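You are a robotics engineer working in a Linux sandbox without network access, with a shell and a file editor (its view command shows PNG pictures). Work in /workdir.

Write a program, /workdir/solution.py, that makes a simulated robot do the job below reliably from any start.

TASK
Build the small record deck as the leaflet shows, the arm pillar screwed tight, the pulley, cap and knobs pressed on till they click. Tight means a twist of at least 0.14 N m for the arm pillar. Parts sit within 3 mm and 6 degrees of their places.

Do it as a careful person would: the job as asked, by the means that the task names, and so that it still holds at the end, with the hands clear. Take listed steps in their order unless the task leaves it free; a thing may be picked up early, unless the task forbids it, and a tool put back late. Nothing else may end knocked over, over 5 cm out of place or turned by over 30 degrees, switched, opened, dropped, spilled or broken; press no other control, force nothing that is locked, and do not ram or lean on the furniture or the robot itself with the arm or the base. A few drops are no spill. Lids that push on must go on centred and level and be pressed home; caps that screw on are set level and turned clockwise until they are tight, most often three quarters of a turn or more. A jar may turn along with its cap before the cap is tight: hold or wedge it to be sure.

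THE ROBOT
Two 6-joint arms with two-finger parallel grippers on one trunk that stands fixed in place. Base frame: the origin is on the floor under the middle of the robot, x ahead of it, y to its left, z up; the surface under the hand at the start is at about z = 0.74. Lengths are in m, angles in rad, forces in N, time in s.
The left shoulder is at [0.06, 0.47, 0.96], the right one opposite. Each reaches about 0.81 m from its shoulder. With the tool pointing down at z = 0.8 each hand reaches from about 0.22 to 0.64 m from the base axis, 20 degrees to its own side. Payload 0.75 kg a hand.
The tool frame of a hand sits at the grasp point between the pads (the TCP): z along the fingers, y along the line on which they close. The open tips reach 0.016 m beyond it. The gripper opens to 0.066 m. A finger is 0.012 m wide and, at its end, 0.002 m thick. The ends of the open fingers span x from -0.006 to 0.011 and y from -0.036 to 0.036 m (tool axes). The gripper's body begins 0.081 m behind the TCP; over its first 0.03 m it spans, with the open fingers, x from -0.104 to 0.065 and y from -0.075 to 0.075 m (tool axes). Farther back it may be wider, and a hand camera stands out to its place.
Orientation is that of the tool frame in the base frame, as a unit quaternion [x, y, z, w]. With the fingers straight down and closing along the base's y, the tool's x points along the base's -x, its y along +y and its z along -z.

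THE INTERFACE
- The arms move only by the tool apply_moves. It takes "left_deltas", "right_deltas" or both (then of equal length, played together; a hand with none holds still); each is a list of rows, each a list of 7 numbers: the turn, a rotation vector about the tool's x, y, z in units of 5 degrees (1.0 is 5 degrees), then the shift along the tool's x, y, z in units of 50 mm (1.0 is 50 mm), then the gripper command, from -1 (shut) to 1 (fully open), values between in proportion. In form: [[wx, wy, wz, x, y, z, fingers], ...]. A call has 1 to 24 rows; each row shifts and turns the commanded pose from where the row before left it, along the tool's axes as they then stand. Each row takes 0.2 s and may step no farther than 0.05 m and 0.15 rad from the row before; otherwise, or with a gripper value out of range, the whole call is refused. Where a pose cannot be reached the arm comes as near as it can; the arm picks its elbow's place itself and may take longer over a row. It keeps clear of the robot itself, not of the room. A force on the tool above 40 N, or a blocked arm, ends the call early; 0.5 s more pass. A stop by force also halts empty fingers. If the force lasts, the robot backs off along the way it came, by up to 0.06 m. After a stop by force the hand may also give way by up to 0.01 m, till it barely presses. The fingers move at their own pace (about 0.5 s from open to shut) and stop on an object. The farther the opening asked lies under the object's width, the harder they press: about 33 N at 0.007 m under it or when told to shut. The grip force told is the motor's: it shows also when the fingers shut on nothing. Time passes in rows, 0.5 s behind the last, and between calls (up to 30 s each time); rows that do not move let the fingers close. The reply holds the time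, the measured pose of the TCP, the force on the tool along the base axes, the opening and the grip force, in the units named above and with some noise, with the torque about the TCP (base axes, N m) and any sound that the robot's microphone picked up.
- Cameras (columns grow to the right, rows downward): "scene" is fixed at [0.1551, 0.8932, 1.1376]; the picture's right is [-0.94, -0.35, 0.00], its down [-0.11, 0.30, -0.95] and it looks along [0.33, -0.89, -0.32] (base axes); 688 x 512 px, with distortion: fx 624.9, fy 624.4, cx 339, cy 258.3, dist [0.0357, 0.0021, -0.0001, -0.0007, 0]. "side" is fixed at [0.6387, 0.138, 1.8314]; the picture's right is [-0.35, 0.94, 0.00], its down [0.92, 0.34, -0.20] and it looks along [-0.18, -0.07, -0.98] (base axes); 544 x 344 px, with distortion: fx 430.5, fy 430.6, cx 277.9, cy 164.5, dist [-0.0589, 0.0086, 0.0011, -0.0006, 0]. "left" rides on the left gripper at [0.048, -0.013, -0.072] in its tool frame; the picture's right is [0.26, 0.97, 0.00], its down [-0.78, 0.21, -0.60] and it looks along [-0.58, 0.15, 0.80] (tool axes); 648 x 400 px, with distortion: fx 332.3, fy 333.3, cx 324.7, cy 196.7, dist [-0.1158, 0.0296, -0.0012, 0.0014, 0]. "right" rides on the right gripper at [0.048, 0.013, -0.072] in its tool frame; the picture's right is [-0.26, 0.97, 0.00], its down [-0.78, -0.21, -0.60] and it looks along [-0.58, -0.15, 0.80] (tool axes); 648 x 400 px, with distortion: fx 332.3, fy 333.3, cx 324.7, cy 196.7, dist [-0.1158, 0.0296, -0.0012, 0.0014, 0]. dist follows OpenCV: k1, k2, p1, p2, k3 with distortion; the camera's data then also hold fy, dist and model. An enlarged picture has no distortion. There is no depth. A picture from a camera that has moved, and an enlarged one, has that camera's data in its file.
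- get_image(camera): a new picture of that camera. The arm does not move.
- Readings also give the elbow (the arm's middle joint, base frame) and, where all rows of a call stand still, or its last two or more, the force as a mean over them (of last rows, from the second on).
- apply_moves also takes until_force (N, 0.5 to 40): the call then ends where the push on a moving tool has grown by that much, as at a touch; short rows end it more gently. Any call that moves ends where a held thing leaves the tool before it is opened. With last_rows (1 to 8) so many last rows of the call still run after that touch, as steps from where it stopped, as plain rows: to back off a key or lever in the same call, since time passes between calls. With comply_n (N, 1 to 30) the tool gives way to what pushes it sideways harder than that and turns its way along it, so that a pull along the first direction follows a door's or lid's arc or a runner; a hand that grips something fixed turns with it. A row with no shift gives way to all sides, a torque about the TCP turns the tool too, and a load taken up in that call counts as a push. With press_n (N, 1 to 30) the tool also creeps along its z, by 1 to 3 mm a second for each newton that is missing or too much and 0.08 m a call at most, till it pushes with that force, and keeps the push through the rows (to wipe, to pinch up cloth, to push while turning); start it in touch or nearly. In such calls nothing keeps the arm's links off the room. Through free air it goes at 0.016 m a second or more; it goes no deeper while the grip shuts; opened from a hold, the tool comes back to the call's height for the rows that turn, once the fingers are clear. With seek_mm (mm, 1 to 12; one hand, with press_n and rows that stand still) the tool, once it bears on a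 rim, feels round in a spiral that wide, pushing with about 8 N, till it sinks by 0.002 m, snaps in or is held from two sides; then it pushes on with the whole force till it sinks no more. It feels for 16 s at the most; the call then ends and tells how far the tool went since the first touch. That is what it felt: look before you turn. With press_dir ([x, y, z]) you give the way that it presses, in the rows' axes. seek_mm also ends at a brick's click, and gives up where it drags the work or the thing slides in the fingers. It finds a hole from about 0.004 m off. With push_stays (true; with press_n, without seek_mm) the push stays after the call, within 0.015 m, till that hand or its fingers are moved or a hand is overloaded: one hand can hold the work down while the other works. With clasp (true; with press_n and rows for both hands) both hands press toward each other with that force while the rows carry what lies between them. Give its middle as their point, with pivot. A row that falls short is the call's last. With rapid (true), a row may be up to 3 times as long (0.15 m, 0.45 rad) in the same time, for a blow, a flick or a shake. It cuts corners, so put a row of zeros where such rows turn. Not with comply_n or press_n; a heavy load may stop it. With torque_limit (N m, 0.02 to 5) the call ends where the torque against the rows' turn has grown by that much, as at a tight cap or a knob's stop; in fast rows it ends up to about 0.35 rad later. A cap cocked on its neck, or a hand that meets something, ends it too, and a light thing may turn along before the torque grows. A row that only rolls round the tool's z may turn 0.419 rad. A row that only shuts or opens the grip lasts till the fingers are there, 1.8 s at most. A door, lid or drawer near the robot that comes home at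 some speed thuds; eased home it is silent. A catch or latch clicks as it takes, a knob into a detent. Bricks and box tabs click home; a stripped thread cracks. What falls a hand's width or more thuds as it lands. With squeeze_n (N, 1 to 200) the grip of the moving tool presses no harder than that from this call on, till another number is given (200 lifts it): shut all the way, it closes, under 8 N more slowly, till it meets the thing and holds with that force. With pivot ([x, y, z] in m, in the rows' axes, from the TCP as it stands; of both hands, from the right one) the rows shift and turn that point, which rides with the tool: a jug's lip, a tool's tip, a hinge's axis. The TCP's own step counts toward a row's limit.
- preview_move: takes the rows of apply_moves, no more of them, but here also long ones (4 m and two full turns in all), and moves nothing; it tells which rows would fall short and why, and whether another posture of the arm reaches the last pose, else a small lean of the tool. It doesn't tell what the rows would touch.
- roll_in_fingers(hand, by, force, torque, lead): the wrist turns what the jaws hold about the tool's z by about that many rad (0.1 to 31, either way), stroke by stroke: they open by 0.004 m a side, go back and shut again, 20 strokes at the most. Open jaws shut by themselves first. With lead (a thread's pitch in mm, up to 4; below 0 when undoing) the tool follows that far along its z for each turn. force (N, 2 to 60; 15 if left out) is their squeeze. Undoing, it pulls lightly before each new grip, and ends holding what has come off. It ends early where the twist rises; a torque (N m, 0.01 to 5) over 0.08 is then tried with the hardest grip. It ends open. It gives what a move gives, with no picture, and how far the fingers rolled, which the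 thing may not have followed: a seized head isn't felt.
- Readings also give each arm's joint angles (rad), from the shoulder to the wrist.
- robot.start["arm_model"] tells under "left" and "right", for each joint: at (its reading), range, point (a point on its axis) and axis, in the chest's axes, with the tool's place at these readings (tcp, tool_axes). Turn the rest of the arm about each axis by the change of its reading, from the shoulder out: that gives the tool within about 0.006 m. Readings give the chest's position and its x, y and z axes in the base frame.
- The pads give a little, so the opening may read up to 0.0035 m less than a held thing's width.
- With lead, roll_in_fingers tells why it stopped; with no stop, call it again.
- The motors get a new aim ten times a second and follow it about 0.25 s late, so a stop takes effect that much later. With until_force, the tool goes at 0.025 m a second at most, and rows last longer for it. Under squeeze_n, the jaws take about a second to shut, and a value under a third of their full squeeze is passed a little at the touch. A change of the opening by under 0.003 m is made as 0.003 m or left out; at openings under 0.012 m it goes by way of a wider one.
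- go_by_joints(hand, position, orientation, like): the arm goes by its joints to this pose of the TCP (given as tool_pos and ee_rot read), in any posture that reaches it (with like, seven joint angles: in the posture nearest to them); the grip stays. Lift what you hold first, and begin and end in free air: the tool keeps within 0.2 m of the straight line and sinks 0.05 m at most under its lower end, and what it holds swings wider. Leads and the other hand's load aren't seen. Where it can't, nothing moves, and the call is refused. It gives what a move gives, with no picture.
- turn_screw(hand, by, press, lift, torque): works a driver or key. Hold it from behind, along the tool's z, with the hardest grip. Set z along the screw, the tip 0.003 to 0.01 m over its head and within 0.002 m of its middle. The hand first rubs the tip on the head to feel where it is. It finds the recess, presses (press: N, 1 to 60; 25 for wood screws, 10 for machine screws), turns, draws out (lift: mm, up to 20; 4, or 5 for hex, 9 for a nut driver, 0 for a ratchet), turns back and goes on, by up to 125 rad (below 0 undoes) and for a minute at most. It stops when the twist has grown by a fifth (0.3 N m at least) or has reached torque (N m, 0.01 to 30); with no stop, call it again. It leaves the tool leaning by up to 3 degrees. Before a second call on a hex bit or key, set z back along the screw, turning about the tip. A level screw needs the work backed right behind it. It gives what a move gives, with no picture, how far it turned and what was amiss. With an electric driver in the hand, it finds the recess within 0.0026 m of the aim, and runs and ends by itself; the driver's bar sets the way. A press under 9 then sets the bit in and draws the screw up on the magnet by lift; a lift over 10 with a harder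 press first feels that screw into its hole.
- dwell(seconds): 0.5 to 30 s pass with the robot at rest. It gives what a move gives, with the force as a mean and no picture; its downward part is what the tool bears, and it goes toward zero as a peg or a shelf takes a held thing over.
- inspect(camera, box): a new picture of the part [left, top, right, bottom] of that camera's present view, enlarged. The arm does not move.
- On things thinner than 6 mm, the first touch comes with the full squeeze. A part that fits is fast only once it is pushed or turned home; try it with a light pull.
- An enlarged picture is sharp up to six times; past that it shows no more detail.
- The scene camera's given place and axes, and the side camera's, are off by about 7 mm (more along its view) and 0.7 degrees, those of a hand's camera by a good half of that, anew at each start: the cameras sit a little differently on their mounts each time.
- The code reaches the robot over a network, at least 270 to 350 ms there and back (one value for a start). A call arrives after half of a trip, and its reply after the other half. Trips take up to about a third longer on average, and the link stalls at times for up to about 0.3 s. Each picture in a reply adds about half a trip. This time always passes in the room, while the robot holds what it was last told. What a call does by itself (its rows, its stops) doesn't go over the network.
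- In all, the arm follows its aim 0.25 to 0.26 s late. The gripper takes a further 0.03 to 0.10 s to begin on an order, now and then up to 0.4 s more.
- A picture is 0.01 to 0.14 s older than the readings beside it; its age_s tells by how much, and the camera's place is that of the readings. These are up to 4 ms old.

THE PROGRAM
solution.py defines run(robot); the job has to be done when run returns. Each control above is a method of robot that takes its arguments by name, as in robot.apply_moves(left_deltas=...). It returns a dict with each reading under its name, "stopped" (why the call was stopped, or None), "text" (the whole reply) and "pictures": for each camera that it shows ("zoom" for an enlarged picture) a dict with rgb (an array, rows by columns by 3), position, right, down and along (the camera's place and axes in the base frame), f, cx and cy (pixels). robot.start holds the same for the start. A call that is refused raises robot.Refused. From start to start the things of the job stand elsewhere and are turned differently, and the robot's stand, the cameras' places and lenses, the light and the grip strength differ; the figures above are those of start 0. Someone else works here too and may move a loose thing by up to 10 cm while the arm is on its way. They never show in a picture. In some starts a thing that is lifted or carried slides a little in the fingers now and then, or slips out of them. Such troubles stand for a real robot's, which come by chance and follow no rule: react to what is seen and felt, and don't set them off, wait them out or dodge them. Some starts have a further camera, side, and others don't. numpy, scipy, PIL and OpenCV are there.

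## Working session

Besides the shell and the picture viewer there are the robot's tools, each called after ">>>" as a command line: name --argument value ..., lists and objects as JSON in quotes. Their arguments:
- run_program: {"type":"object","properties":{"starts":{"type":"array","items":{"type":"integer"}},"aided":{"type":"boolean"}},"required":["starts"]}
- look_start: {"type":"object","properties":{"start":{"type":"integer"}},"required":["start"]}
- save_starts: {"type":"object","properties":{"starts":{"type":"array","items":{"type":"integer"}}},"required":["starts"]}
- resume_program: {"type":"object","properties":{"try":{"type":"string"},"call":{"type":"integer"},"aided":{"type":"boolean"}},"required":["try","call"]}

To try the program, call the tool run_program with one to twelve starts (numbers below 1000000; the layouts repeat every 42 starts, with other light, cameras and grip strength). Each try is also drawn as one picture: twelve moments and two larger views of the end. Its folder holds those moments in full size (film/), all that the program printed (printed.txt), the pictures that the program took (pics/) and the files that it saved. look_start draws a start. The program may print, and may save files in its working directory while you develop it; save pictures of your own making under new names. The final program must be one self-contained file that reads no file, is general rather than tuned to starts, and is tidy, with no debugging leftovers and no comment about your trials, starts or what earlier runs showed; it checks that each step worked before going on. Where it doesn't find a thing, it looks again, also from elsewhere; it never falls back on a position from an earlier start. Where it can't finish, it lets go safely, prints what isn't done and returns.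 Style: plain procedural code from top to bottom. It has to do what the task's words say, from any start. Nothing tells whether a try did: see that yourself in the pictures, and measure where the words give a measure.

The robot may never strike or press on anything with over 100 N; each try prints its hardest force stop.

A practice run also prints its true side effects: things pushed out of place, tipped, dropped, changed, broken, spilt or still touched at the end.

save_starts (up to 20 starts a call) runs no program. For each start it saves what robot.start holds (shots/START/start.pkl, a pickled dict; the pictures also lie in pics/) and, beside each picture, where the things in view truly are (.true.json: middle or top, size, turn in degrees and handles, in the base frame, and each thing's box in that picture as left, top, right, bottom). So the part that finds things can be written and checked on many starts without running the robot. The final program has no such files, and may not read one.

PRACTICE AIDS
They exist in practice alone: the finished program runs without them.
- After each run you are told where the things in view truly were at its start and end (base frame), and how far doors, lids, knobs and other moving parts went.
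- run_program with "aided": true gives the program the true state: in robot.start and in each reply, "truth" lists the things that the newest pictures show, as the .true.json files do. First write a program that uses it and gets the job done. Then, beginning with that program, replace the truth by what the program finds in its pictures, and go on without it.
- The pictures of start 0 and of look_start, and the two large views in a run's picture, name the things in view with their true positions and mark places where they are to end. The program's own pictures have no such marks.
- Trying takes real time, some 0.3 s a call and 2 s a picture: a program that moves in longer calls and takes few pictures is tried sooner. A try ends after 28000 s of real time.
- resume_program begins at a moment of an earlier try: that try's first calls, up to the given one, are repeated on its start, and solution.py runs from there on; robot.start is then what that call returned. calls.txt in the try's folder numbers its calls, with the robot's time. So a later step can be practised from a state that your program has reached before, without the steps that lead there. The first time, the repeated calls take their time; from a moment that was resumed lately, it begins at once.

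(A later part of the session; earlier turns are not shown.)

```bash
cd /workdir && cat src/h_parts.py src/i_planning.py src/n_job.py
```

```text
# ---------------------------------------------------------------- the parts, their places and the ways to hold them
# A grip is (middle, closing axis, width) in the part's frame. A grasp is a tool pose in that frame. A stance is a way
# in which the part can lie on level ground.

UPRIGHT, INVERTED, LYING, SIDEWAYS = np.eye(3), rot(EX * np.pi), rot(EX * np.pi / 2), rot(EY * np.pi / 2)
GRASP_TILTS = np.array([0, 10, 18, 25, 32, 38, 42, 45, 48, 54, 65, 78, 90]) * DEG
PAD_POINTS = np.array([(3, 0, 4), (3.3, 0, 8), (3.6, 0, 11)]) * MM
FINGER_ROOM = 12 * MM
PEDESTAL = cylinder(20, -12, 0, "green")  # The tone arm waits on a stand as wide as its hub; the fingers must stay above it.


def grasps_of(solids, grips):
    grasps = []
    tilts = np.unique(wrap(np.r_[GRASP_TILTS, -GRASP_TILTS, np.pi - GRASP_TILTS, np.pi + GRASP_TILTS]).round(6))
    for middle, closing, width in grips:
        points = hand_points(width * MM + FINGER_ROOM / 2)[0]
        first = -EY if abs(closing[2]) > 0.5 else -EZ
        for tilt in tilts if closing[2] == 0 else [0]:
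            along = rot(closing * tilt) @ first
            R = np.c_[np.cross(closing, along), closing, along]
            for shallow, pad in enumerate(PAD_POINTS):
                T = frame(np.array(middle) * MM - R @ pad, R)
                if not hidden(solids, carry(T, points), T[:3, 3] - 5 * along, -0.7 * MM).any():
                    grasps.append((T, width * MM, 0.06 * shallow ** 1.5))
    poses, widths, costs = (np.array(column) for column in zip(*grasps))
    return SimpleNamespace(poses=poses, widths=widths, costs=costs)


def make_part(name, label, colour, seat, depth, grips, stances, turns=36, two_faced=False, base=None, way=-EZ, mouth=(0, 0, 0),
              fastening=None):
    """`seat` is the part's final pose in the frame of its base (a part's name, or else the plinth). It gets there by
    sliding `depth` millimetres along `way`, `mouth` first. It looks the same after any of `turns` equal turns."""
    shape = SHAPES[name]
    middle = (shape.corners.min(0) + shape.corners.max(0)) / 2
    symmetries = [frame(R=rot(EZ * 2 * np.pi * n / turns)) for n in range(turns)]
    if two_faced:
        symmetries += [T @ frame(2 * middle, INVERTED) for T in symmetries]
    grasps = grasps_of(shape.solids + (PEDESTAL.solids if name == "arm" else []), grips)
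    return SimpleNamespace(
        name=name, label=label, colour=colour, core=max(shape.solids, key=lambda solid: np.ptp(solid.corners, axis=0).prod()),
        shape=shape, middle=middle, skin=skin(shape, (8 if name == "platter" else 5) * MM), seat=seat, depth=depth * MM,
        radius=np.linalg.norm(shape.corners - middle, axis=1).max(), grasps=grasps, stances=stances,
        symmetries=np.array(symmetries), round=turns > 4, two_faced=two_faced, base=base, way=way, mouth=np.array(mouth) * MM,
        fastening=fastening, stands=name not in ("spindle", "rest"), level=way[2] == 0,
        pose=None, mounted=False, fastened=False, done=False, last_seen=None, not_at=[], places=None, move=None,
        mishaps=np.zeros((2, len(grasps.poses))), efforts=0, doubts=0, vain_searches=0, looked_ahead=False)


def seat_at(place, height=0, R=None):
    return frame((np.array(place) + EZ * height) * MM, R)


def round_grips(height, width, length):
    return [((0, 0, height), EY, width)] + [((0, 0, length / 2), way, length) for way in (EZ, -EZ)]


def both_ways(middle, closing, width):
    return [(middle, closing, width), (middle, -closing, width)]


def list_parts():
    """The parts in the leaflet's order."""
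    any_way = (UPRIGHT, INVERTED, LYING)
    box_ways = (UPRIGHT, SIDEWAYS, SIDEWAYS.T, INVERTED, LYING, LYING.T)
    hub_grips = [grip for turn in (-22, 0, 22) for grip in both_ways((0, 0, 11), rot(EZ * turn * DEG) @ EX, 22)]
    return [
        make_part("pulley", "motor pulley", "brass", seat_at(MOTOR_SHAFT, 1.5), 9.5, round_grips(9, 14, 15), any_way,
                  fastening="click"),
        make_part("idler", "idler wheel", "red", seat_at(IDLER_POST, 3.2), 13, round_grips(7.5, 40, 12), (UPRIGHT, LYING),
                  two_faced=True),
        make_part("spindle", "spindle", "metal", seat_at(BEARING, -22), 22, [((0, 0, 34), EY, 28)], (LYING, UPRIGHT)),
        make_part("platter", "platter", "cork", seat_at(BEARING, 4), 26, [((0, 0, 30), EY, 37)], (UPRIGHT,), mouth=(0, 0, 16)),
        make_part("rest", "arm rest", "cream", seat_at(SOCKET, -13), 13,
                  [((0, aside, 31), EX, 18) for aside in (0, -3, 3)] + [((0, 0, 31), EY, 12)], (LYING, SIDEWAYS, UPRIGHT), turns=2),
        make_part("pillar", "arm pillar", "black", seat_at(STUD, 0.2), 13.8, [((0, 0, 14), EY, 26)], (UPRIGHT, LYING),
                  fastening="screw"),
        make_part("arm", "tone arm", "metal", seat_at(STUD, 24.2), 25, hub_grips, (UPRIGHT,), turns=1),
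        make_part("cap", "pivot cap", "orange", seat_at((0, 0, 16)), 9, round_grips(8, 19, 14), any_way, base="arm",
                  fastening="click"),
        make_part("headshell", "headshell", "black", seat_at((0, -115.5, -6.8)), 13, both_ways((0, -3, 14), EX, 16), box_ways,
                  turns=1, base="arm", way=EY, mouth=(0, 15, 14)),
        make_part("counterweight", "counterweight", "metal", seat_at((0, 25.5, 8), R=LYING.T), 23.5,
                  [((0, 0, 0), EY, 24), ((0, 0, 0), EZ, 18)], (LYING, UPRIGHT), two_faced=True, base="arm", way=-EY,
                  mouth=(0, 0, -9)),
        *[make_part("knob", label, "cream", seat_at(shaft, 2), 10, round_grips(9, 22, 16), any_way, fastening="click")
          for label, shaft in zip(("speed knob", "volume knob"), KNOB_SHAFTS)],
        make_part("weight", "record weight", "brass", seat_at((0, 0, 34)), 10, round_grips(9, 40, 16), any_way, base="platter")]


def part_named(name):
    return next(part for part in S.parts if part.name == name)


def base_pose(part):
    return plinth_pose() if part.base is None else pose_of(part_named(part.base))


def run_in(part):
    """The straight move that takes the part from clear of its seat into it."""
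    return base_pose(part)[:3, :3] @ part.way * (part.depth + 0.008)


def resting(part, R, place):
    """The part's pose when it lies turned like this with its middle over a place on the ground."""
    return frame(place - np.r_[(R @ part.middle)[:2], (part.shape.corners @ R[2]).min()], R)


def headings(part, stance, count):
    """The stance turned about the vertical, as far as that makes a difference."""
    return [stance] if part.round and abs(stance[2, 2]) > 0.9 else [
        rot(EZ * 2 * np.pi * n / count) @ stance for n in range(count)]


# ---------------------------------------------------------------- planning
# A part goes to its seat in one grasp, or by way of put-downs that let it change hands or be turned over.

BACK_OFF, LIFT = 0.035, 0.04
FAIR_COST = 1.2


def list_liberties():
    """Ways of bending a grasp in a tight place, the mildest first: (cost, change of the tool's pose, finger room)."""
    pad = frame(PAD_POINTS[1])
    turns = [(0, np.zeros(3))] + [(angle / 12, axis * angle * side * DEG) for side in (-1, 1)
                                  for axis, angle in ((EX, 10), (EZ, 14), (EX, 18), (EX, 26))]
    return sorted([(cost + 0.2 * abs(aside) + 0.2 * back + 0.05 * (12 - room),
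                    frame((aside * MM, 0, -back * MM)) @ pad @ frame(R=rot(turn)) @ inv(pad), room * MM)
                   for cost, turn in turns for aside in (0, -2.5, 2.5) for back in (0, 2.5) for room in (12, 6)],
                  key=lambda liberty: liberty[0])


LIBERTIES = list_liberties()


def reach_margin(arm, T):
    q = joints_for(arm, T) - S.calibration[arm.state][:6]
    return np.minimum(q - JOINT_LOW, JOINT_HIGH - q).min(-1)


def moved(poses, shifts):
    poses = poses.copy()
    poses[..., :3, 3] += shifts
    return poses


def tool_costs(arm, tools, gap, ground, approach):
    """What speaks against each of these tool poses, which the held part reaches by the move `approach`."""
    costs, live = np.full(len(tools), np.inf), np.flatnonzero(tools[:, 2, 2] < -0.35)
    stages = np.array([tools[live], moved(tools[live], -BACK_OFF * tools[live, :3, 2]), moved(tools[live], -approach)])
    margin = np.minimum(reach_margin(arm, stages).min(0), reach_margin(arm, moved(stages[2], EZ * 0.01)))
    points, maps = hand_points(gap)
    good = margin > 0
    for every in (12, 1):
        good[good] = clearance(ground, stages[:, good], points[::every], maps[::every]).min(0) > 0.3 * MM
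    free = clearance(ground, stages[:, good], points, maps + 1).min(0)
    costs[live[good]] = (0.25 * (1 + stages[0, good, 2, 2]) + 4 * np.clip(0.25 - margin[good], 0, None) ** 2
                         + np.interp(free, np.array([-20, -2, 0, 3]) * MM, (1.0, 0.6, 0.2, 0))
                         + 0.02 * np.abs(joints_for(arm, stages[0, good])[:, 5]))
    return costs


def grasp_costs(part, grasps, pose, ground, approach=-EZ * LIFT, liberty=LIBERTIES[0]):
    """For each arm and grasp: the least cost of holding the part at this pose, and the tool pose that has it."""
    tools = pose @ part.symmetries @ (grasps.poses @ liberty[1])[:, None]
    costs = np.zeros((len(S.arms),) + tools.shape[:2])
    for n, arm in enumerate(S.arms):
        for width in set(grasps.widths):
            alike = tools[grasps.widths == width]
            costs[n, grasps.widths == width] = tool_costs(
                arm, alike.reshape(-1, 4, 4), width + liberty[2], ground, approach).reshape(alike.shape[:2])
    return costs.min(2) + liberty[0], tools[np.arange(len(tools)), costs.argmin(2)]


def seat_costs(part, grasps, ground):
    """The costs of holding the part at its seat; a hand that lies nearly flat can't guide it straight down."""
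    costs, tools = grasp_costs(part, grasps, base_pose(part) @ part.seat, ground, run_in(part))
    return 2 * costs + np.interp(-tools[..., 2, 2], (0.45, 0.55), (0 if part.level else 1.3, 0)), tools


def free_spots(part, ground):
    """Level places with room for the part, first those that both arms reach best."""
    spots = []
    for height in (S.board[2, 3], plinth_pose()[2, 3]):
        room = cv2.distanceTransform((np.abs(ground[EXACT] - height) < 0.7 * MM).astype(np.uint8), cv2.DIST_L2, 5) * MM
        grid = np.argwhere(room[::8, ::8] > min(part.radius, 0.04) + 0.008) * 8
        spots.append(np.c_[grid * MM + MAP_CORNER, np.full(len(grid), height), np.minimum(room[tuple(grid.T)], 0.07)])
    spots, chosen = np.vstack(spots), []
    if not len(spots):
        raise Setback("there is no room to put it down")
    distances = np.array([np.linalg.norm(spots[:, :2] - arm.shoulder[:2], axis=1) for arm in S.arms])
    for unease in [distances.max(0)] * 4 + [np.abs(own - 0.5) for own in distances] * 2:
        unease = unease - 1.5 * spots[:, 3]
        for spot in chosen:
            unease = unease + (np.linalg.norm(spots[:, :3] - spot, axis=1) < 0.05)
        chosen.append(spots[unease.argmin(), :3])
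    return chosen


def stop_overs(part, ground):
    """The poses in which the part may be set down, each with the cost of getting from there to the seat, and that
    cost for each arm and grasp with the part in the hand."""
    places = []
    for spot in free_spots(part, ground):
        for stance in part.stances:
            for R in headings(part, stance, 12) if stance is not UPRIGHT or part.stands else []:
                pose = resting(part, R, spot)
                if clearance(ground, pose, part.skin, ROOMY) > -5 * MM:
                    places.append(SimpleNamespace(pose=pose, risk=1.3 if part.round and abs(R[2, 2]) < 0.5 else 1.0,
                                                  costs=grasp_costs(part, part.grasps, pose, ground)[0]))
    ahead = seat_costs(part, part.grasps, ground)[0]
    for _ in range(4):
        for place in places:
            place.ahead = place.risk + (place.costs + ahead + part.grasps.costs).min()
            ahead = np.minimum(ahead, place.costs + place.ahead)
    return places, ahead


def plan_pick(part, to_seat=True):
    """The arm, tool pose and grasp with which the best way to the seat begins, or else just the easiest;
    None if there is no way."""
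    ground, pose, best = ground_map(bodies([part])), pose_of(part), None
    ahead, places = (seat_costs(part, part.grasps, ground)[0], None) if to_seat else (0 * part.mishaps, [])
    if not np.isfinite(ahead).any():
        return None
    for liberty in LIBERTIES:
        start, tools = grasp_costs(part, part.grasps, pose, ground, run_in(part) if part.mounted else -EZ * LIFT, liberty)
        start = start + part.grasps.costs + part.mishaps
        if places is None and (start + ahead).min() > FAIR_COST:
            places, ahead = stop_overs(part, ground)
        n, grasp = np.unravel_index((start + ahead).argmin(), ahead.shape)
        if (start + ahead)[n, grasp] < (best.cost if best else np.inf):
            held = inv(tools[n, grasp] @ inv(liberty[1])) @ pose
            best = SimpleNamespace(arm=S.arms[n], tool=tools[n, grasp], grasp=grasp, part_in_hand=held, width=part.grasps.widths[grasp],
                                   room=liberty[2], cost=(start + ahead)[n, grasp], own_cost=start[n, grasp], places=places)
        if best and best.own_cost < liberty[0] + 0.6:
            break
    return best


def plan_place(arm, places):
    """Where the held part goes next: the tool's pose, and whether that is at the part's seat. None if nowhere."""
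    part, n, ground = arm.held, S.arms.index(arm), ground_map(bodies())
    grasps = SimpleNamespace(poses=inv(arm.grasp)[None], widths=np.array([arm.gap]))
    costs, tools = seat_costs(part, grasps, ground)
    options = [(costs[n, 0], tools[n, 0], True)]
    if costs[n, 0] > FAIR_COST:
        for place in places or stop_overs(part, ground)[0]:
            costs, tools = grasp_costs(part, grasps, place.pose, ground)
            options.append((costs[n, 0] + min(place.ahead, 20), tools[n, 0], False))
    cost, tool, final = min(options, key=lambda option: option[0])
    return (tool, final) if np.isfinite(cost) else None


# ---------------------------------------------------------------- the job

TRIES = 10


def locate(part):
    """Makes sure where a loose part lies; if it has gone, looks round its last place and then everywhere."""
    doubtful, searches = [], ((0, 0), (0.13, 0.06), (0.25, 0.06), (np.inf, 0.08), (np.inf, 0.2))
    for radius, margin in searches if part.vain_searches < 3 else searches[:1]:
        if radius == np.inf:
            for other in S.parts:
                other.pose = other.pose if other.mounted else None
        if radius == np.inf or (radius and part.last_seen is not None):
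            points = table_points(margin)
            if radius < np.inf:
                points = points[np.linalg.norm((points - part.last_seen)[:, :2], axis=1) < radius]
            find_parts(survey(points))
        if part.pose is not None:
            place = carry(part.pose, part.core.centre)
            part.last_seen = place if part.last_seen is None or not radius else part.last_seen
            merit = examine(part)
            if merit > GOOD_MERIT:
                part.last_seen, part.not_at = place, []
                return
            doubtful += [(merit, part.pose)] if merit else []
            part.pose, part.not_at = None, part.not_at + [place] * (radius > 0)
    part.not_at, part.vain_searches = [], part.vain_searches + 1
    if not doubtful:
        raise Setback("it cannot be found")
    part.pose = max(doubtful, key=lambda pair: pair[0])[1]


def fetch(part):
    stranded = stranded_knob(part)
    move = None if stranded else plan_pick(part)
    if move is None:
        return make_room(stranded or part)
    note('plan', part, None, [], (move.arm.name, round(angle_between(move.tool[:3, 2], -EZ) / DEG), round(move.own_cost, 2), round(move.cost, 2)))
    part.places, part.move = move.places, move
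    pick_up(part, move)


def finish(part):
    """Looks how a mounted part sits, and fastens it, pushes it farther, takes it off again or counts it as done."""
    short, aside, turned = seat_error(part)
    note('error', part, None, [], np.array([short * 1000, aside * 1000, turned / DEG]))
    entered = aside < 2.5 * MM and turned < 9 * DEG and short < part.depth - 3 * MM
    if entered and part.fastening and not part.fastened and part.efforts < 5:
        part.efforts += 1
        if part.fastening == "click":
            press_home(part)
        else:
            screw_tight(part, short)
    elif -2.8 * MM < short < {"click": 2.8, "screw": 1.4, None: 1.8}[part.fastening] * MM and aside < 2.5 * MM and turned < 5 * DEG:
        part.pose, part.done = inv(plinth_pose()) @ nearest_seat(part, base_pose(part), pose_of(part)), True
    elif part.doubts < 1 or part.fastened:
        part.doubts += 1
        part.fastened &= part.fastening == "click"
    elif entered and not part.fastening and short > 1.8 * MM and part.efforts < 2:
        part.efforts += 1
        push_on(part, short)
    else:
        part.doubts = 0
        fetch(part)
        raise Setback("it did not sit right")


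def advance(part):
    """Takes the next step toward having the part in its place."""
    holder = next((arm for arm in S.arms if arm.held is part), None)
    if holder:
        goal = plan_place(holder, part.places) if holder.mishaps < (1 if part.level else 3) else None
        if goal is None:
            put_aside(holder)
        else:
            (install if goal[1] else put_down)(holder, goal[0])
        holder.mishaps = 0
    elif part.mounted:
        finish(part)
    else:
        locate(part)
        fetch(part)


def recover(part):
    """After a setback: lets go of what isn't carried, and makes sure where the plinth and the board stand."""
    if part.move:
        part.mishaps[S.arms.index(part.move.arm), part.move.grasp] += 0.1
    for arm in S.arms:
        if arm.held and (arm.held.pose is not None or not holding(arm)):
            part.last_seen = true_tool(arm)[:3, 3]
            let_go(arm)
            seat = base_pose(part) @ part.seat
            if part.pose is None and norm(part.last_seen - seat[:3, 3]) < 0.1:
                part.pose, part.mounted = inv(plinth_pose()) @ seat, True  # It may have stayed on its seat.
        arm.mishaps = arm.mishaps + 1 if arm.held else 0
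    find_plinth()
    find_board()


def attempt(label, step, *arguments):
    """Takes a step; if it goes wrong in any way, says so and returns false."""
    try:
        step(*arguments)
    except Exception as reason:
        print("%s: %s" % (label, reason))
        note('SETBACK', None, None, [], '%s: %s' % (label, reason if isinstance(reason, Setback) else traceback.format_exc()))
        return False
    return True


def mount(part):
    """Works on the part till it is done; false if too much has gone wrong before that."""
    setbacks, upset = 0, False
    for _ in range(6 * TRIES):
        upset = not attempt(part.label, recover if upset else advance, part)
        setbacks += upset
        if part.done or setbacks > TRIES:
            break
    return part.done


def on_the_brink(part):
    """Whether the part lies on its round side at the board's very edge, from where a jolt would send it rolling off."""
    x, y, _ = np.abs(carry(inv(S.board) @ part.pose, part.core.centre))
    return part.round and abs(part.pose[2, 2]) < 0.3 and abs(max(x - 0.39, y - 0.16)) < 4 * MM


def lift_away(part):
    locate(part)
    move = plan_pick(part, to_seat=False)
    if move and on_the_brink(part):
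        pick_up(part, move)


def get_ready(camera):
    views = look_round(camera)
    learn_green(views)
    S.parts, S.first_plinth = list_parts(), plinth_pose()
    find_parts(views)
    note('found', None, None, views, ['%s %.2f' % (p.name[:4], p.fit.merit) for p in S.parts if p.pose is not None])


def mount_all():
    """Mounts what is not done, always the first such part in the leaflet; false if one cannot be mounted."""
    for _ in range(2 * len(S.parts)):
        part = next((part for part in S.parts if not part.done), None)
        if part is None:
            return True
        note('checkpoint', part, None, [])
        if not mount(part):
            break
    return False


def build():
    """Mounts the parts, then looks again at those that only rest on their seats."""
    for part in S.parts:
        if part.pose is not None and on_the_brink(part):
            attempt(part.label, lift_away, part)
            clear_hands()
            attempt(part.label, locate, part)
    if mount_all():
        part_named("headshell").done = part_named("counterweight").done = False
        mount_all()


def clear_hand(arm):
    if arm.held and arm.held.pose is not None:
        let_go(arm)
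    elif arm.held:
        put_aside(arm)
    park(arm)


def clear_hands():
    for arm in sorted(S.arms, key=lambda arm: arm.held is None):
        for _ in range(3):
            if attempt(arm.name + " hand", clear_hand, arm):
                break


def run(robot):
    start_up(robot)
    if any(attempt("looking round", get_ready, camera) for camera in ("scene", "right", "left")):
        build()
    clear_hands()
    faults = [part.label + (" is not in its place" if not part.done else " is not known to be fast")
              for part in S.parts or list_parts() if not part.done or (part.fastening and not part.fastened)]
    print("Not done: " + "; ".join(faults) if faults else "The record deck is built.")
```

```bash
cd /workdir && cat src/m_room.py src/l_fastening.py src/j_finding.py; cat exp/pl2.py
```

```text
# ---------------------------------------------------------------- making room
# Where the plinth stands so that a part or its seat is out of reach, it is drawn aside by one of its bare posts.

FEET = np.array([(x, y, 0) for x in (-122, 122) for y in (-82, 82)]) * MM
MOST_SHIFT, MOST_TURN = 0.04, 20 * DEG
POST = SimpleNamespace(symmetries=np.array([np.eye(4), END_FOR_END]),
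                       grasps=grasps_of(cylinder(3, -10, 0, "metal").solids, [((0, 0, -3.5), EX, 6)]))


def place_plinth(pose):
    S.calibration[PLINTH_STATE] = *pose[:3, 3], heading(pose[:3, 0])


def dragged(pose, post, shift):
    """The plinth's pose after this point of it has been drawn along, with its four feet sliding."""
    for _ in range(8):
        lever = pose[:3, :3] @ post
        turn = np.cross(lever, shift / 8)[2] / (FEET[0] @ FEET[0] + lever @ lever)
        pose = shifted(turned_about(pose, carry(pose, post), turn), shift / 8)
    return pose


def overhang(pose):
    """How far the outermost foot of the plinth would stand beyond the board's edge."""
    return (np.abs(carry(inv(S.board) @ pose, FEET)) - BOARD.corners.max(0))[:, :2].max()


def possible_drags():
    """The ways of drawing the plinth that a hand can make, which leave it on the board, clear of all else
    and near where it first stood."""
    pose, ground = plinth_pose(), ground_map(bodies())
    floor = ground_map(bodies()[:2] + [(part.shape, part.pose) for part in S.parts if part.pose is not None and not part.mounted])
    outline_points, drags = skin(SimpleNamespace(solids=SHAPES["plinth"].solids[:1]), 5 * MM), []
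    for part in S.parts:
        post = part.seat[:3, 3] + EZ * part.depth
        for angle in np.arange(0, 2 * np.pi, np.pi / 8) if part.name in ("idler", "pillar", "knob") and not part.mounted else ():
            way = rot(EZ * angle) @ EX
            costs, tools = grasp_costs(POST, POST.grasps, frame(carry(pose, post), rot(EZ * angle)), ground)
            for distance in np.arange(0.01, 0.085, 0.01):
                end = dragged(pose, post, way * distance)
                change = twist_between(S.first_plinth, end)
                reached = [np.where(reach_margin(arm, moved(own, way * (distance + 0.01))) > 0.05, 0, np.inf)
                           for arm, own in zip(S.arms, tools)]
                efforts = costs + POST.grasps.costs + reached
                if (not np.isfinite(efforts).any() or norm(change[:2]) > MOST_SHIFT or abs(change[5]) > MOST_TURN
                        or overhang(end) > max(overhang(pose), -0.01)
                        or height_at(floor[ROOMY], carry(end, outline_points)).max() > S.board[2, 3] + 6 * MM):
                    break
                n, grasp = np.unravel_index(efforts.argmin(), efforts.shape)
                drags.append(SimpleNamespace(arm=S.arms[n], tool=inv(pose) @ tools[n, grasp], post=post, way=way,
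                                             distance=distance, end=end, cost=efforts.min() + 4 * distance))
    return drags


def awkwardness(part, plinth):
    """How hard the part would be to take up and to seat with the plinth at this pose."""
    now = plinth_pose()
    place_plinth(plinth)
    ground = ground_map(bodies([part]))
    cost = seat_costs(part, part.grasps, ground)[0].min()
    if np.isfinite(cost) and part.pose is not None:
        cost += min(grasp_costs(part, part.grasps, pose_of(part), ground, liberty=liberty)[0].min() for liberty in LIBERTIES[:40:8])
    place_plinth(now)
    return cost


def stranded_knob(part):
    """A knob whose seat is all but out of reach, while the post that this part is about to cover can still be drawn."""
    if part.name not in ("pillar", "knob") or part.looked_ahead:
        return None
    part.looked_ahead, ground = True, ground_map(bodies())
    return next((knob for knob in S.parts if knob.name == "knob" and not knob.mounted
                 and seat_costs(knob, knob.grasps, ground)[0].min() > FAIR_COST), None)


def grip_post(arm, tool):
    """Shuts the fingers on a post of the plinth. One view leaves its distance in doubt, so after a miss they go farther."""
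    arm.width = POST.grasps.widths[0]
    arm.opening = arm.width + FINGER_ROOM
    go(arm, backed(plinth_pose() @ tool, BACK_OFF))
    sight_plinth(shot(arm), mounted_things())
    S.plinth_sure = False
    for farther in (0, 3 * MM, 5.5 * MM):
        reach_for(arm, plinth_pose() @ tool @ frame(farther * unit(PAD_POINTS[1] - arm.mount[:3, 3])), FINGER_ROOM)
        set_fingers(arm, 0)
        note('post', None, None, [], (farther, arm.gap))
        if arm.gap > 2 * MM:
            return
        let_go(arm)
    raise Setback("the fingers have missed the plinth's post")


def drag_plinth(drag):
    """Draws the plinth along in short steps, pulling harder where it sticks and less where it runs ahead."""
    arm, point, force = drag.arm, PAD_POINTS[1], 6
    grip_post(arm, drag.tool)
    start = true_tool(arm)
    goal, short = shifted(start, drag.way * drag.distance), drag.distance
    for _ in range(40):
        step = min(short, 6 * MM)
        aim = reading_for(arm, shifted(goal, -drag.way * (short - step))) + strain_for(arm, drag.way * force, point)
        if short < 4 * MM or force > 26 or arm.gap < 2 * MM or not follow(arm, np.array([aim] * 2), free=False):
            break
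        short, before = miss_of(arm, goal, point, drag.way)[1], short
        force = max(force + min(600 * (step - before + short), 2.5), 0)
        note('drag', None, None, [], np.r_[force, short * 1000, miss_of(arm, goal, point, drag.way)[0] * 1000, force_on(arm), arm.gap * 1000])
    place_plinth(dragged(plinth_pose(), drag.post, (carry(true_tool(arm), point) - carry(start, point)) * (1, 1, 0)))
    loosen_plinth(5 * MM, 2 * DEG)
    let_go(arm)
    find_plinth()


def make_room(part):
    costs = [(drag.cost + 2 * awkwardness(part, drag.end), drag) for drag in possible_drags()]
    cost, drag = min(costs, key=lambda pair: pair[0], default=(np.inf, None))
    if not np.isfinite(cost):
        raise Setback("no hand can bring it to its place")
    note('room', part, None, [], (drag.arm.name, drag.post, drag.way, drag.distance, drag.cost, cost))
    drag_plinth(drag)


# ---------------------------------------------------------------- pressing and screwing

PRESSING_FORCES = (10, 14) + (17,) * 7 + (21,) * 8 + (25,) * 8
THREAD_PITCH = 1.25 * MM
TIGHT_TWIST = 0.14  # N m


def plan_press(part):
    """The arm and the tool pose for pressing on the middle of the part's top, and the point of the tips that does it."""
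    top, ground = carry(pose_of(part), part.middle) + EZ * part.middle[2], ground_map(bodies([part]))
    ways, options = [(turn, tilt) for tilt in GRASP_TILTS[:10] for turn in np.arange(-0.9, 1, 0.3)], []
    for arm in S.arms:
        turns = [tool_turned(heading(top - arm.shoulder) + turn, tilt) for turn, tilt in ways]
        tips = [FINGER_TIP - EX * np.clip(30 * R[2, 0], -5, 5) * MM for R in turns]
        tools = np.array([frame(top - R @ tip, R) for R, tip in zip(turns, tips)])
        costs = tool_costs(arm, moved(tools, -EZ * 2 * MM), 0, ground, -EZ * 0.02) + [abs(turn) * tilt for turn, tilt in ways]
        options.append((costs.min(), arm, tools[costs.argmin()], tips[costs.argmin()]))
    cost, arm, tool, tip = min(options, key=lambda option: option[0])
    if not np.isfinite(cost):
        raise Setback("it cannot be reached for pressing")
    return arm, tool, tip


def touch_top(arm, tool, tip):
    """Sets the shut finger tips lightly on the middle of the part's top."""
    go(arm, shifted(tool, EZ * 0.015))
    must(glide(arm, shifted(tool, EZ * 0.006), stride=0.008))
    close_in(arm, tool, tip, -EZ, 1 * MM, 0.8 * MM, 2.5 * MM)
    stalls = 0
    for _ in range(6):
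        across, short = miss_of(arm, tool, tip, -EZ)
        must(nudge(arm, tip, 0.6 * across * (short > -0.5 * MM) - EZ * (max(short, 0) + 1.5 * MM), -EZ, free=False))
        stalls += short < 1 * MM and short - miss_of(arm, tool, tip, -EZ)[1] < 0.4 * MM
        note('touch', None, None, [], np.r_[force_on(arm), (carry(true_tool(arm), tip) - carry(tool, tip)) * 1000])
        if stalls > 1 or (short < 1 * MM and force_on(arm)[2] > 3.5):
            return


def rock_home(part, arm, tip):
    """Presses ever harder till there is a click. A part only clicks while it stands straight, and a slanted hand
    cocks it, so the tips rock it to and fro, less hard than would make them slip."""
    start, way = carry(true_tool(arm), tip), 1 if part.efforts % 2 else -1
    outward, aside = unit((start - arm.shoulder) * (1, 1, 0)), np.zeros(3)
    slant = true_tool(arm)[:3, 2] @ outward
    for force in PRESSING_FORCES:
        pressed = lean(arm, aside - EZ * force, tip)
        drift = (carry(true_tool(arm), tip) - start) * (1, 1, 0)
        note('press', None, None, [], np.r_[force, aside @ outward, force_on(arm), np.r_[drift @ outward, np.cross(outward, drift)[2], carry(true_tool(arm), tip)[2] - start[2]] * 1000, 0])
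        if not pressed or part.fastened or norm(drift) > 4.5 * MM or norm(force_on(arm)) > 36:
            return
        aside = aside - 1000 * (drift - outward * (drift @ outward))
        if drift @ outward * way > 0.9 * MM or aside @ outward * way > (0.4 + 0.5 * slant * way) * force:
            aside, way = aside - outward * way * 7, -way
        elif force > PRESSING_FORCES[0]:
            aside = aside + outward * way * 3.5


def press_home(part):
    """Presses on the part's top with the shut finger tips, to make it click."""
    arm, tool, tip = plan_press(part)
    arm.opening = 0
    touch_top(arm, tool, tip)
    rock_home(part, arm, tip)
    lean(arm, np.zeros(3), tip)
    withdraw(arm, EZ * 0.015)
    loosen_plinth(0.7 * MM, 0.25 * DEG)
    S.plinth_sure = False


def plan_stroke(part):
    """The grasp that lets a hand turn the mounted part farthest clockwise in one stroke."""
    pose, ground, count = pose_of(part), ground_map(bodies([part])), len(part.symmetries)
    pose = frame(pose[:3, 3])
    tools, best = pose @ part.symmetries[::-1] @ part.grasps.poses[:, None], None
    for arm in S.arms:
        costs = tool_costs(arm, tools.reshape(-1, 4, 4), part.grasps.widths[0] + FINGER_ROOM, ground, -EZ * 0.005)
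        fine, joints = costs.reshape(-1, count) < 0.45, joints_for(arm, tools)
        linked = fine & np.roll(fine, -1, 1) & (np.abs(np.roll(joints, -1, 1) - joints).max(2) < 0.45)
        runs = np.cumprod([np.roll(linked, -n, 1) for n in range(count // 2)], axis=0).sum(0)
        worth = runs * (1.2 - tools[:, :, 2, 2] - 3 * part.grasps.costs[:, None])
        grasp, first = np.unravel_index(worth.argmax(), worth.shape)
        if runs[grasp, first] > 1 and (best is None or worth.max() > best.worth):
            best = SimpleNamespace(arm=arm, tool=tools[grasp, first], width=part.grasps.widths[0], room=FINGER_ROOM,
                                   part_in_hand=inv(tools[grasp, first]) @ pose, worth=worth.max(),
                                   angle=runs[grasp, first] * 2 * np.pi / count)
    return best


def is_tight(twists):
    """Whether the twist lies well enough above that of the free turning: clearly, or after it had begun to rise."""
    rises = np.array(twists) - np.median(twists[:-2] + [0.04] * 3)
    return rises[-1] > TIGHT_TWIST + (0.03 if max(rises[-3:-1], default=0) > 0.1 else 0.07)


def screw_tight(part, short):
    """Turns the part clockwise, stroke by stroke, till the twist says that it is tight."""
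    move, twists = plan_stroke(part), []
    if move is None:
        raise Setback("there is no room to turn it")
    note('stroke', part, None, [], (move.arm.name, move.angle / DEG, angle_between(move.tool[:3, 2], -EZ) / DEG))
    arm, S.plinth_sure, sinking = move.arm, False, THREAD_PITCH * move.angle / (2 * np.pi)
    angles = np.linspace(0, move.angle, 3 * int(np.ceil(move.angle / 0.8)) + 1)[1:]
    for _ in range(int((max(short, 0) + 1.5 * THREAD_PITCH) / sinking) + 1):
        grip(part, move)
        first, middle = shifted(true_tool(arm), -EZ * 1.5 * MM), (true_tool(arm) @ arm.grasp)[:3, 3]
        for piece_of_turn in np.reshape([reading_for(arm, turned_about(first, middle, -angle)) for angle in angles], (-1, 3, 6)):
            must(follow(arm, piece_of_turn, free=False))
            twists.append(S.reading[arm.name + "_moment"][2])
            if is_tight(twists):
                break
        note('turn', part, None, [], (twists[-len(angles) // 3:], [(t['centre'], t['yaw']) for t in true_of('pillar')]))
        drift = np.r_[(true_tool(arm) @ arm.grasp)[:2, 3], middle[2] - sinking] - pose_of(part)[:3, 3]
        part.pose, move.tool = inv(plinth_pose()) @ shifted(pose_of(part), drift), shifted(move.tool, drift)
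        let_go(arm)
        if is_tight(twists):
            break
    loosen_plinth(2.5 * MM, 1 * DEG)
    part.fastened = is_tight(twists)


# ---------------------------------------------------------------- finding the parts
# Colours are judged against the board's green, as ranges of log(red / green), log(blue / green) and log(brightness).

COLOURS = {
    "black": ((0.04, 0.22), (0.03, 0.22), (-3, -0.35)), "brass": ((0.12, 0.36), (-0.7, -0.13), (-1.2, 1)),
    "cream": ((0.11, 0.22), (-0.11, 0.02), (-0.45, 0.9)), "metal": ((0.05, 0.18), (0.07, 0.28), (-1.4, 1)),
    "orange": ((0.48, 1.2), (-0.9, -0.17), (-1.2, 0.7)), "red": ((0.42, 1.3), (-0.05, 0.25), (-1.6, 0.3)),
    "cork": ((0.28, 0.45), (-0.3, -0.1), (-0.6, 0.5)), "hole": ((-0.1, 1.2), (-0.9, 0.3), (-3, -0.75))}
COLOUR_SOFTNESS = (0.035, 0.04, 0.15)
SEARCH_STEP = 2 * MM
FAIR_MERIT, GOOD_MERIT, CLEAR_MERIT = 0.24, 0.37, 0.48


def learn_green(views):
    """Notes how the board looks in each hand's camera."""
    board = carry(S.board, np.mgrid[-380:381:10, -150:151:10, 0:1].reshape(3, -1).T * MM)
    for arm in S.arms:
        seen = np.vstack([sample(view.levels[0], project(view, board[shown(view, board)])[0])
                          for view in views if view.arm is arm])
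        arm.green = np.median(seen[greenness(seen) > np.median(greenness(seen))], axis=0)


def colour_map(view, colour):
    """How well each pixel of the half-size picture matches the colour, from 0 to 1."""
    if colour not in view.cache:
        red, green, blue = cv2.split(np.log((level(view, 1) + np.float32(12)) / (view.arm.green + 12)))
        tints = (red - green, blue - green, (red + green + blue) / 3)
        miss = sum(((tint - np.clip(tint, *span)) / soft) ** 2
                   for tint, span, soft in zip(tints, COLOURS[colour], COLOUR_SOFTNESS))
        view.cache[colour] = np.exp(-0.5 * miss).astype(np.float16)
    return view.cache[colour]


def colour_charts(views, colours):
    """Maps of where the views agree on each colour with edges nearby, at three heights over the ground."""
    points = carry(S.board, np.moveaxis(np.mgrid[-600:600:3, -240:240:3, 0:1][..., 0], 0, -1) * MM)
    points[..., 2] = height_at(fixed_ground(), points)
    raised = points + EZ * np.array([9, 20, 33]).reshape(3, 1, 1, 1) * MM
    charts, total = {colour: np.zeros(raised.shape[:3]) for colour in colours}, np.full(raised.shape[:3], 0.1)
    for view in views:
        distance = np.linalg.norm(raised - view.pose[:3, 3], axis=3)
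        seen = distance < 0.45
        seen[seen] = shown(view, raised[seen])
        column, row = np.round(project(view, raised[seen])[0] / 2).astype(int).T
        weight = (0.25 / np.maximum(distance[seen], 0.2)) ** 3
        busy = np.minimum(0.15 + 2.5 * cv2.GaussianBlur(edge_maps(view, 1).astype(np.float32).max(0), (0, 0), 2), 1)[row, column]
        total[seen] += weight
        for colour in colours:
            charts[colour][seen] += weight * busy * colour_map(view, colour)[row, column]
    return {colour: chart / total for colour, chart in charts.items()}, points


def likely_places(part, charts, points):
    """The places where a patch of the part's colour and size stands out, the clearest first."""
    size = (0.65 if part.colour == "red" else 0.5) * part.core.bound / (3 * MM)
    standing_out = np.max([cv2.GaussianBlur(chart, (0, 0), size) - 0.8 * cv2.GaussianBlur(chart, (0, 0), 2.5 * size)
                           for chart in charts[part.colour]], axis=0)
    peaks = (standing_out >= cv2.dilate(standing_out, np.ones((9, 9)))) & (standing_out > 0.12 * standing_out.max())
    return points[peaks][np.argsort(-standing_out[peaks])]


def visible_patches(shape, T, view):
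    """The pixels and colours of the sample points on those faces of the shape that the view shows."""
    points, normals, colours = shape.patches
    eye = carry(inv(T), view.pose[:3, 3])
    seen = np.flatnonzero((unit(eye - points) * normals).sum(1) > 0.25)
    seen = seen[~hidden(shape.solids, points[seen], eye) & shown(view, carry(T, points[seen]))]
    return project(view, carry(T, points[seen]))[0], colours[seen]


def lookup(maps, layers, pixels):
    spots = np.clip(np.round(pixels).astype(int), 0, np.array(maps.shape[:0:-1]) - 1)
    return maps[layers, spots[..., 1], spots[..., 0]].astype(np.float32)


def colour_matches(shape, T, view, offsets):
    """How well each visible patch has its colour, for each of these offsets in the picture."""
    pixels, colours = visible_patches(shape, T, view)
    matches = np.zeros((len(offsets), len(pixels)))
    for colour in set(colours):
        matches[:, colours == colour] = lookup(colour_map(view, colour)[None], 0, (pixels[colours == colour] + offsets[:, None]) / 2)
    return np.where(colours == "metal", 0.65 + 0.25 * matches, matches)  # Bare metal mirrors whatever is near.


def merit(edges, colours):
    return edges * (0.25 + 0.75 * colours)


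def orientations(part, place):
    """The ways in which the part may lie at this place: level, tipped over the board's edge, as it is thought to lie
    or, near where it was lost, leaning on something."""
    level_ways = [R for stance in part.stances for R in headings(part, stance, 60 if part.name == "arm" else 18)]
    local, tipped = carry(inv(S.board), place), []
    for axis, half in ((EX, 0.39), (EY, 0.16)):
        if abs(abs(local @ axis) - half) < 0.022 and part.radius < 0.05:
            tipped += [(np.cross(EZ, S.board[:3, :3] @ axis * np.sign(local @ axis)), R) for R in level_ways[:19]]
    if part.pose is None and part.last_seen is not None and norm((place - part.last_seen)[:2]) < 0.1:
        tipped = [(hinge, R) for hinge in (EX, EY, -EX, -EY) for R in level_ways]
    turns = level_ways + [rot(hinge * tilt * DEG) @ R for hinge, R in tipped for tilt in (18, 38)]
    return turns if part.pose is None else turns + [part.pose[:3, :3]]


def pose_guesses(part, views, place, reach, ground):
    """For each orientation, the best pose of the part on the ground within reach of the place; the best first."""
    steps = np.arange(-reach, reach + 1e-6, SEARCH_STEP)
    shifts, guesses = np.array([(x, y, 0) for x in steps for y in steps]), []
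    for R in orientations(part, place):
        T = frame((place - R @ part.core.centre) * (1, 1, 0), R)
        corners = carry(T, part.shape.corners)
        shifts[:, 2] = (height_at(ground, corners + shifts[:, None]) - corners[:, 2]).max(1)
        rise = EZ * np.median(shifts[:, 2])
        T, edges, colours = shifted(T, rise), [], []
        for view in views:
            _, pixels, normals, depth = visible_edges(part.shape, T, view, 3)
            if len(pixels) < 8:
                continue
            core = carry(T, part.core.centre)
            offsets = project(view, core + shifts - rise)[0] - project(view, core)[0]
            n = int(np.clip(np.round(np.log2(0.7 * SEARCH_STEP * view.f / np.median(depth))), 0, 4))
            every = len(pixels) // 60 + 1
            ways = np.round(np.arctan2(normals[::every, 1], normals[::every, 0]) / (np.pi / 8)).astype(int) % 8
            edges.append(lookup(edge_maps(view, n), ways, (pixels[::every] + offsets[:, None]) / 2 ** n + 1))
            colours.append(colour_matches(part.shape, T, view, offsets))
        if edges:
            edges, colours = np.hstack(edges), np.hstack(colours)
            scores = merit(edges.sum(1) / (edges.shape[1] + 10), colours.sum(1) / (colours.shape[1] + 1))
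            guesses.append((scores.max(), shifted(T, shifts[scores.argmax()] - rise)))
    return sorted(guesses, key=lambda guess: -guess[0])


def judge(part, pose, views):
    """The merit of a pose by its edges and the colours inside them; each view may be off by a millimetre or two.
    It is marked down if a whole piece of the shape is not to be seen."""
    fits = [fit_pose(part.shape, pose, [view], stiffness(1.5 * MM, 0.01), np.array([1.3, 0.8, 0.5]) * MM) for view in views]
    colours = np.hstack([colour_matches(part.shape, fit.pose, view, np.zeros((1, 2))) for fit, view in zip(fits, views)])
    counts = np.array([min(fit.count, 120) for fit in fits])
    edges = np.exp(counts @ np.log([fit.score + 0.01 for fit in fits]) / (counts.sum() + 1e-9))
    pieces, matches = np.hstack([np.zeros((2, 0))] + [
        (term.edges[:, 12], best_matches(term, 0 * term.size, 0.8 * MM)[1]) for fit in fits for term in fit.terms])
    weakest = min((matches[pieces == n].mean() for n in set(pieces) - {-1} if (pieces == n).mean() > 0.12), default=1)
    edges *= np.interp(weakest, (0.12, 0.35), (0.55, 1)) * counts.sum() / (counts.sum() + 10)
    return merit(edges, colours.sum() / (colours.size + 1))


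def about(T, point, prior):
    """A prior on the twist of a point of the thing, restated for the twist of the thing's frame."""
    lever = np.eye(6)
    lever[:3, 3:] = np.cross(T[:3, :3] @ point, np.eye(3))
    return lever.T @ prior @ lever


def refine(part, views, guess):
    prior = about(guess, part.middle, stiffness((4 * MM, 4 * MM, 2 * MM), (0.12, 0.12, 0.2)))
    widths = np.array([4, 2.5, 2, 1.3, 1][0 if part.radius > 0.05 else 2:]) * MM
    turns = (0, -7 * DEG, 7 * DEG) if 0.025 < part.radius < 0.05 and abs(guess[2, 2]) < 0.9 else (0,)
    starts = [turned_about(guess, carry(guess, part.core.centre), turn) for turn in turns]
    fit = max((fit_pose(part.shape, T, views, prior, widths, guess) for T in starts), key=lambda fit: fit.score)
    fit.merit = judge(part, fit.pose, views) * (0.9 if fit.pose[2, 2] < -0.7 and not part.two_faced else 1)
    return fit


def views_of(place, radius, views, things):
    """The nearest views that show the place, with only those blockers that may hide something within the radius."""
    found = []
    for view in sorted(views, key=lambda view: norm(view.pose[:3, 3] - place)):
        eye, near = view.pose[:3, 3], []
        for shape, T in view.blockers + things:
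            offsets = carry(T, [solid.centre for solid in shape.solids]) - eye
            along = np.clip(offsets @ unit(place - eye), 0, norm(place - eye))
            aside = np.linalg.norm(offsets - np.outer(along, unit(place - eye)), axis=1) - radius * along / norm(place - eye)
            solids = [solid for solid, gap in zip(shape.solids, aside) if gap < solid.bound]
            near += [(SimpleNamespace(solids=solids), T)] if solids else []
        view = SimpleNamespace(**{**vars(view), "blockers": near})
        if len(found) < 5 and shown(view, place + EZ * np.array([[0.012], [0.02]])).any():
            found.append(view)
    return found


def search_part(part, views, places, reach, lift=0.0):
    """The best fit of the part near any of these places, on or this much above the ground; None if no view shows them."""
    ground, things = fixed_ground() + lift, bodies([part])[2:]
    sights = [views_of(place, part.radius * 1.5 + reach + 0.02, views, things) for place in places]
    guesses = [(score - 0.02 * rank, T, own) for place, own in zip(places, sights)
               for rank, (score, T) in enumerate(pose_guesses(part, own[:3], place, reach, ground)[:5])]
    fits = [refine(part, own, T) for _, T, own in sorted(guesses, key=lambda guess: -guess[0])[:10]]
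    return max(fits, key=lambda fit: fit.merit, default=None)


def ruled_out(part, place):
    """Whether another part is known to lie at this place, or a look from near has not shown this one there."""
    others = [(carry(pose_of(other), other.core.centre), 0.85 * other.core.bound) for other in S.parts
              if other is not part and other.pose is not None and not (other.name == "platter" and other.mounted)]
    return any(norm((middle - place)[:2]) < radius for middle, radius in others + [(spot, 0.015) for spot in part.not_at])


def find_parts(views):
    """Looks in these views for all parts whose place isn't known: clear fits at likely places count first, then
    clear fits elsewhere, then faint ones."""
    missing = sorted([part for part in S.parts if part.pose is None], key=lambda part: -part.radius)
    charts, points = colour_charts([facing(view, bodies()[2:]) for view in views], {part.colour for part in missing})
    for least, counts, reach in ((GOOD_MERIT, [6], 14), (GOOD_MERIT, [6, 16, 28], 14), (GOOD_MERIT, [6], 30), (0.17, [8], 14)):
        for part in missing:
            places = [place for place in likely_places(part, charts, points) if not ruled_out(part, place)]
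            for first, last in zip([0] + counts, counts):
                if part.pose is None and places[first:last]:
                    fit = search_part(part, views, places[first:last], reach * MM + 0.1 * part.core.bound)
                    if fit and fit.merit > least:
                        part.pose = fit.pose
                        part.fit = fit
from dev import *
exec(open('/workdir/exp/pl1.py').read().split("if __name__")[0])
load('012_start2'); 
def drag_plinth(d):
    global s
    s+='[drag %s %s %dmm]'%(d.arm.name[0],(d.post[:2]*1000).round(),d.distance*1000); place_plinth(d.end)
import dev; dev.drag_plinth=drag_plinth
for st in map(int,sys.argv[1:]):
    S.parts=list_parts(); layout(st,np.random.default_rng(st)); out=[]; t0=time.time(); S.first_plinth=plinth_pose()
    for p in S.parts:
        s=''
        for k in range(7):
            if p.pose is None: s+='?'; break
            stranded=stranded_knob(p)
            m=None if stranded else plan_pick(p)
            if m is None:
                try: make_room(stranded or p); continue
                except Setback:
                    s+='NOROOM'
                    if stranded: continue
                    break
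            s+='%s%d'%(m.arm.name[0].upper(),round(angle_between(p.grasps.poses[m.grasp][:3,2],-EZ)/DEG))+('(%.1f)'%m.own_cost if m.own_cost>0.6 else '')
            a=m.arm; a.held=p; a.grasp=inv(p.grasps.poses[m.grasp]); a.gap=m.width; p.pose=None
            r=plan_place(a,m.places); a.held=None
            if r is None: s+='NOPLACE'; break
            if r[1]:
                if m.cost-m.own_cost>0.8: s+='{%.1f}'%(m.cost-m.own_cost)
                break
            p.pose=r[0]@a.grasp
        p.pose=inv(plinth_pose())@base_pose(p)@p.seat; p.mounted=True
        out.append(p.name[:3]+':'+s)
    print(st,'%ds'%(time.time()-t0),*out,flush=True)
```

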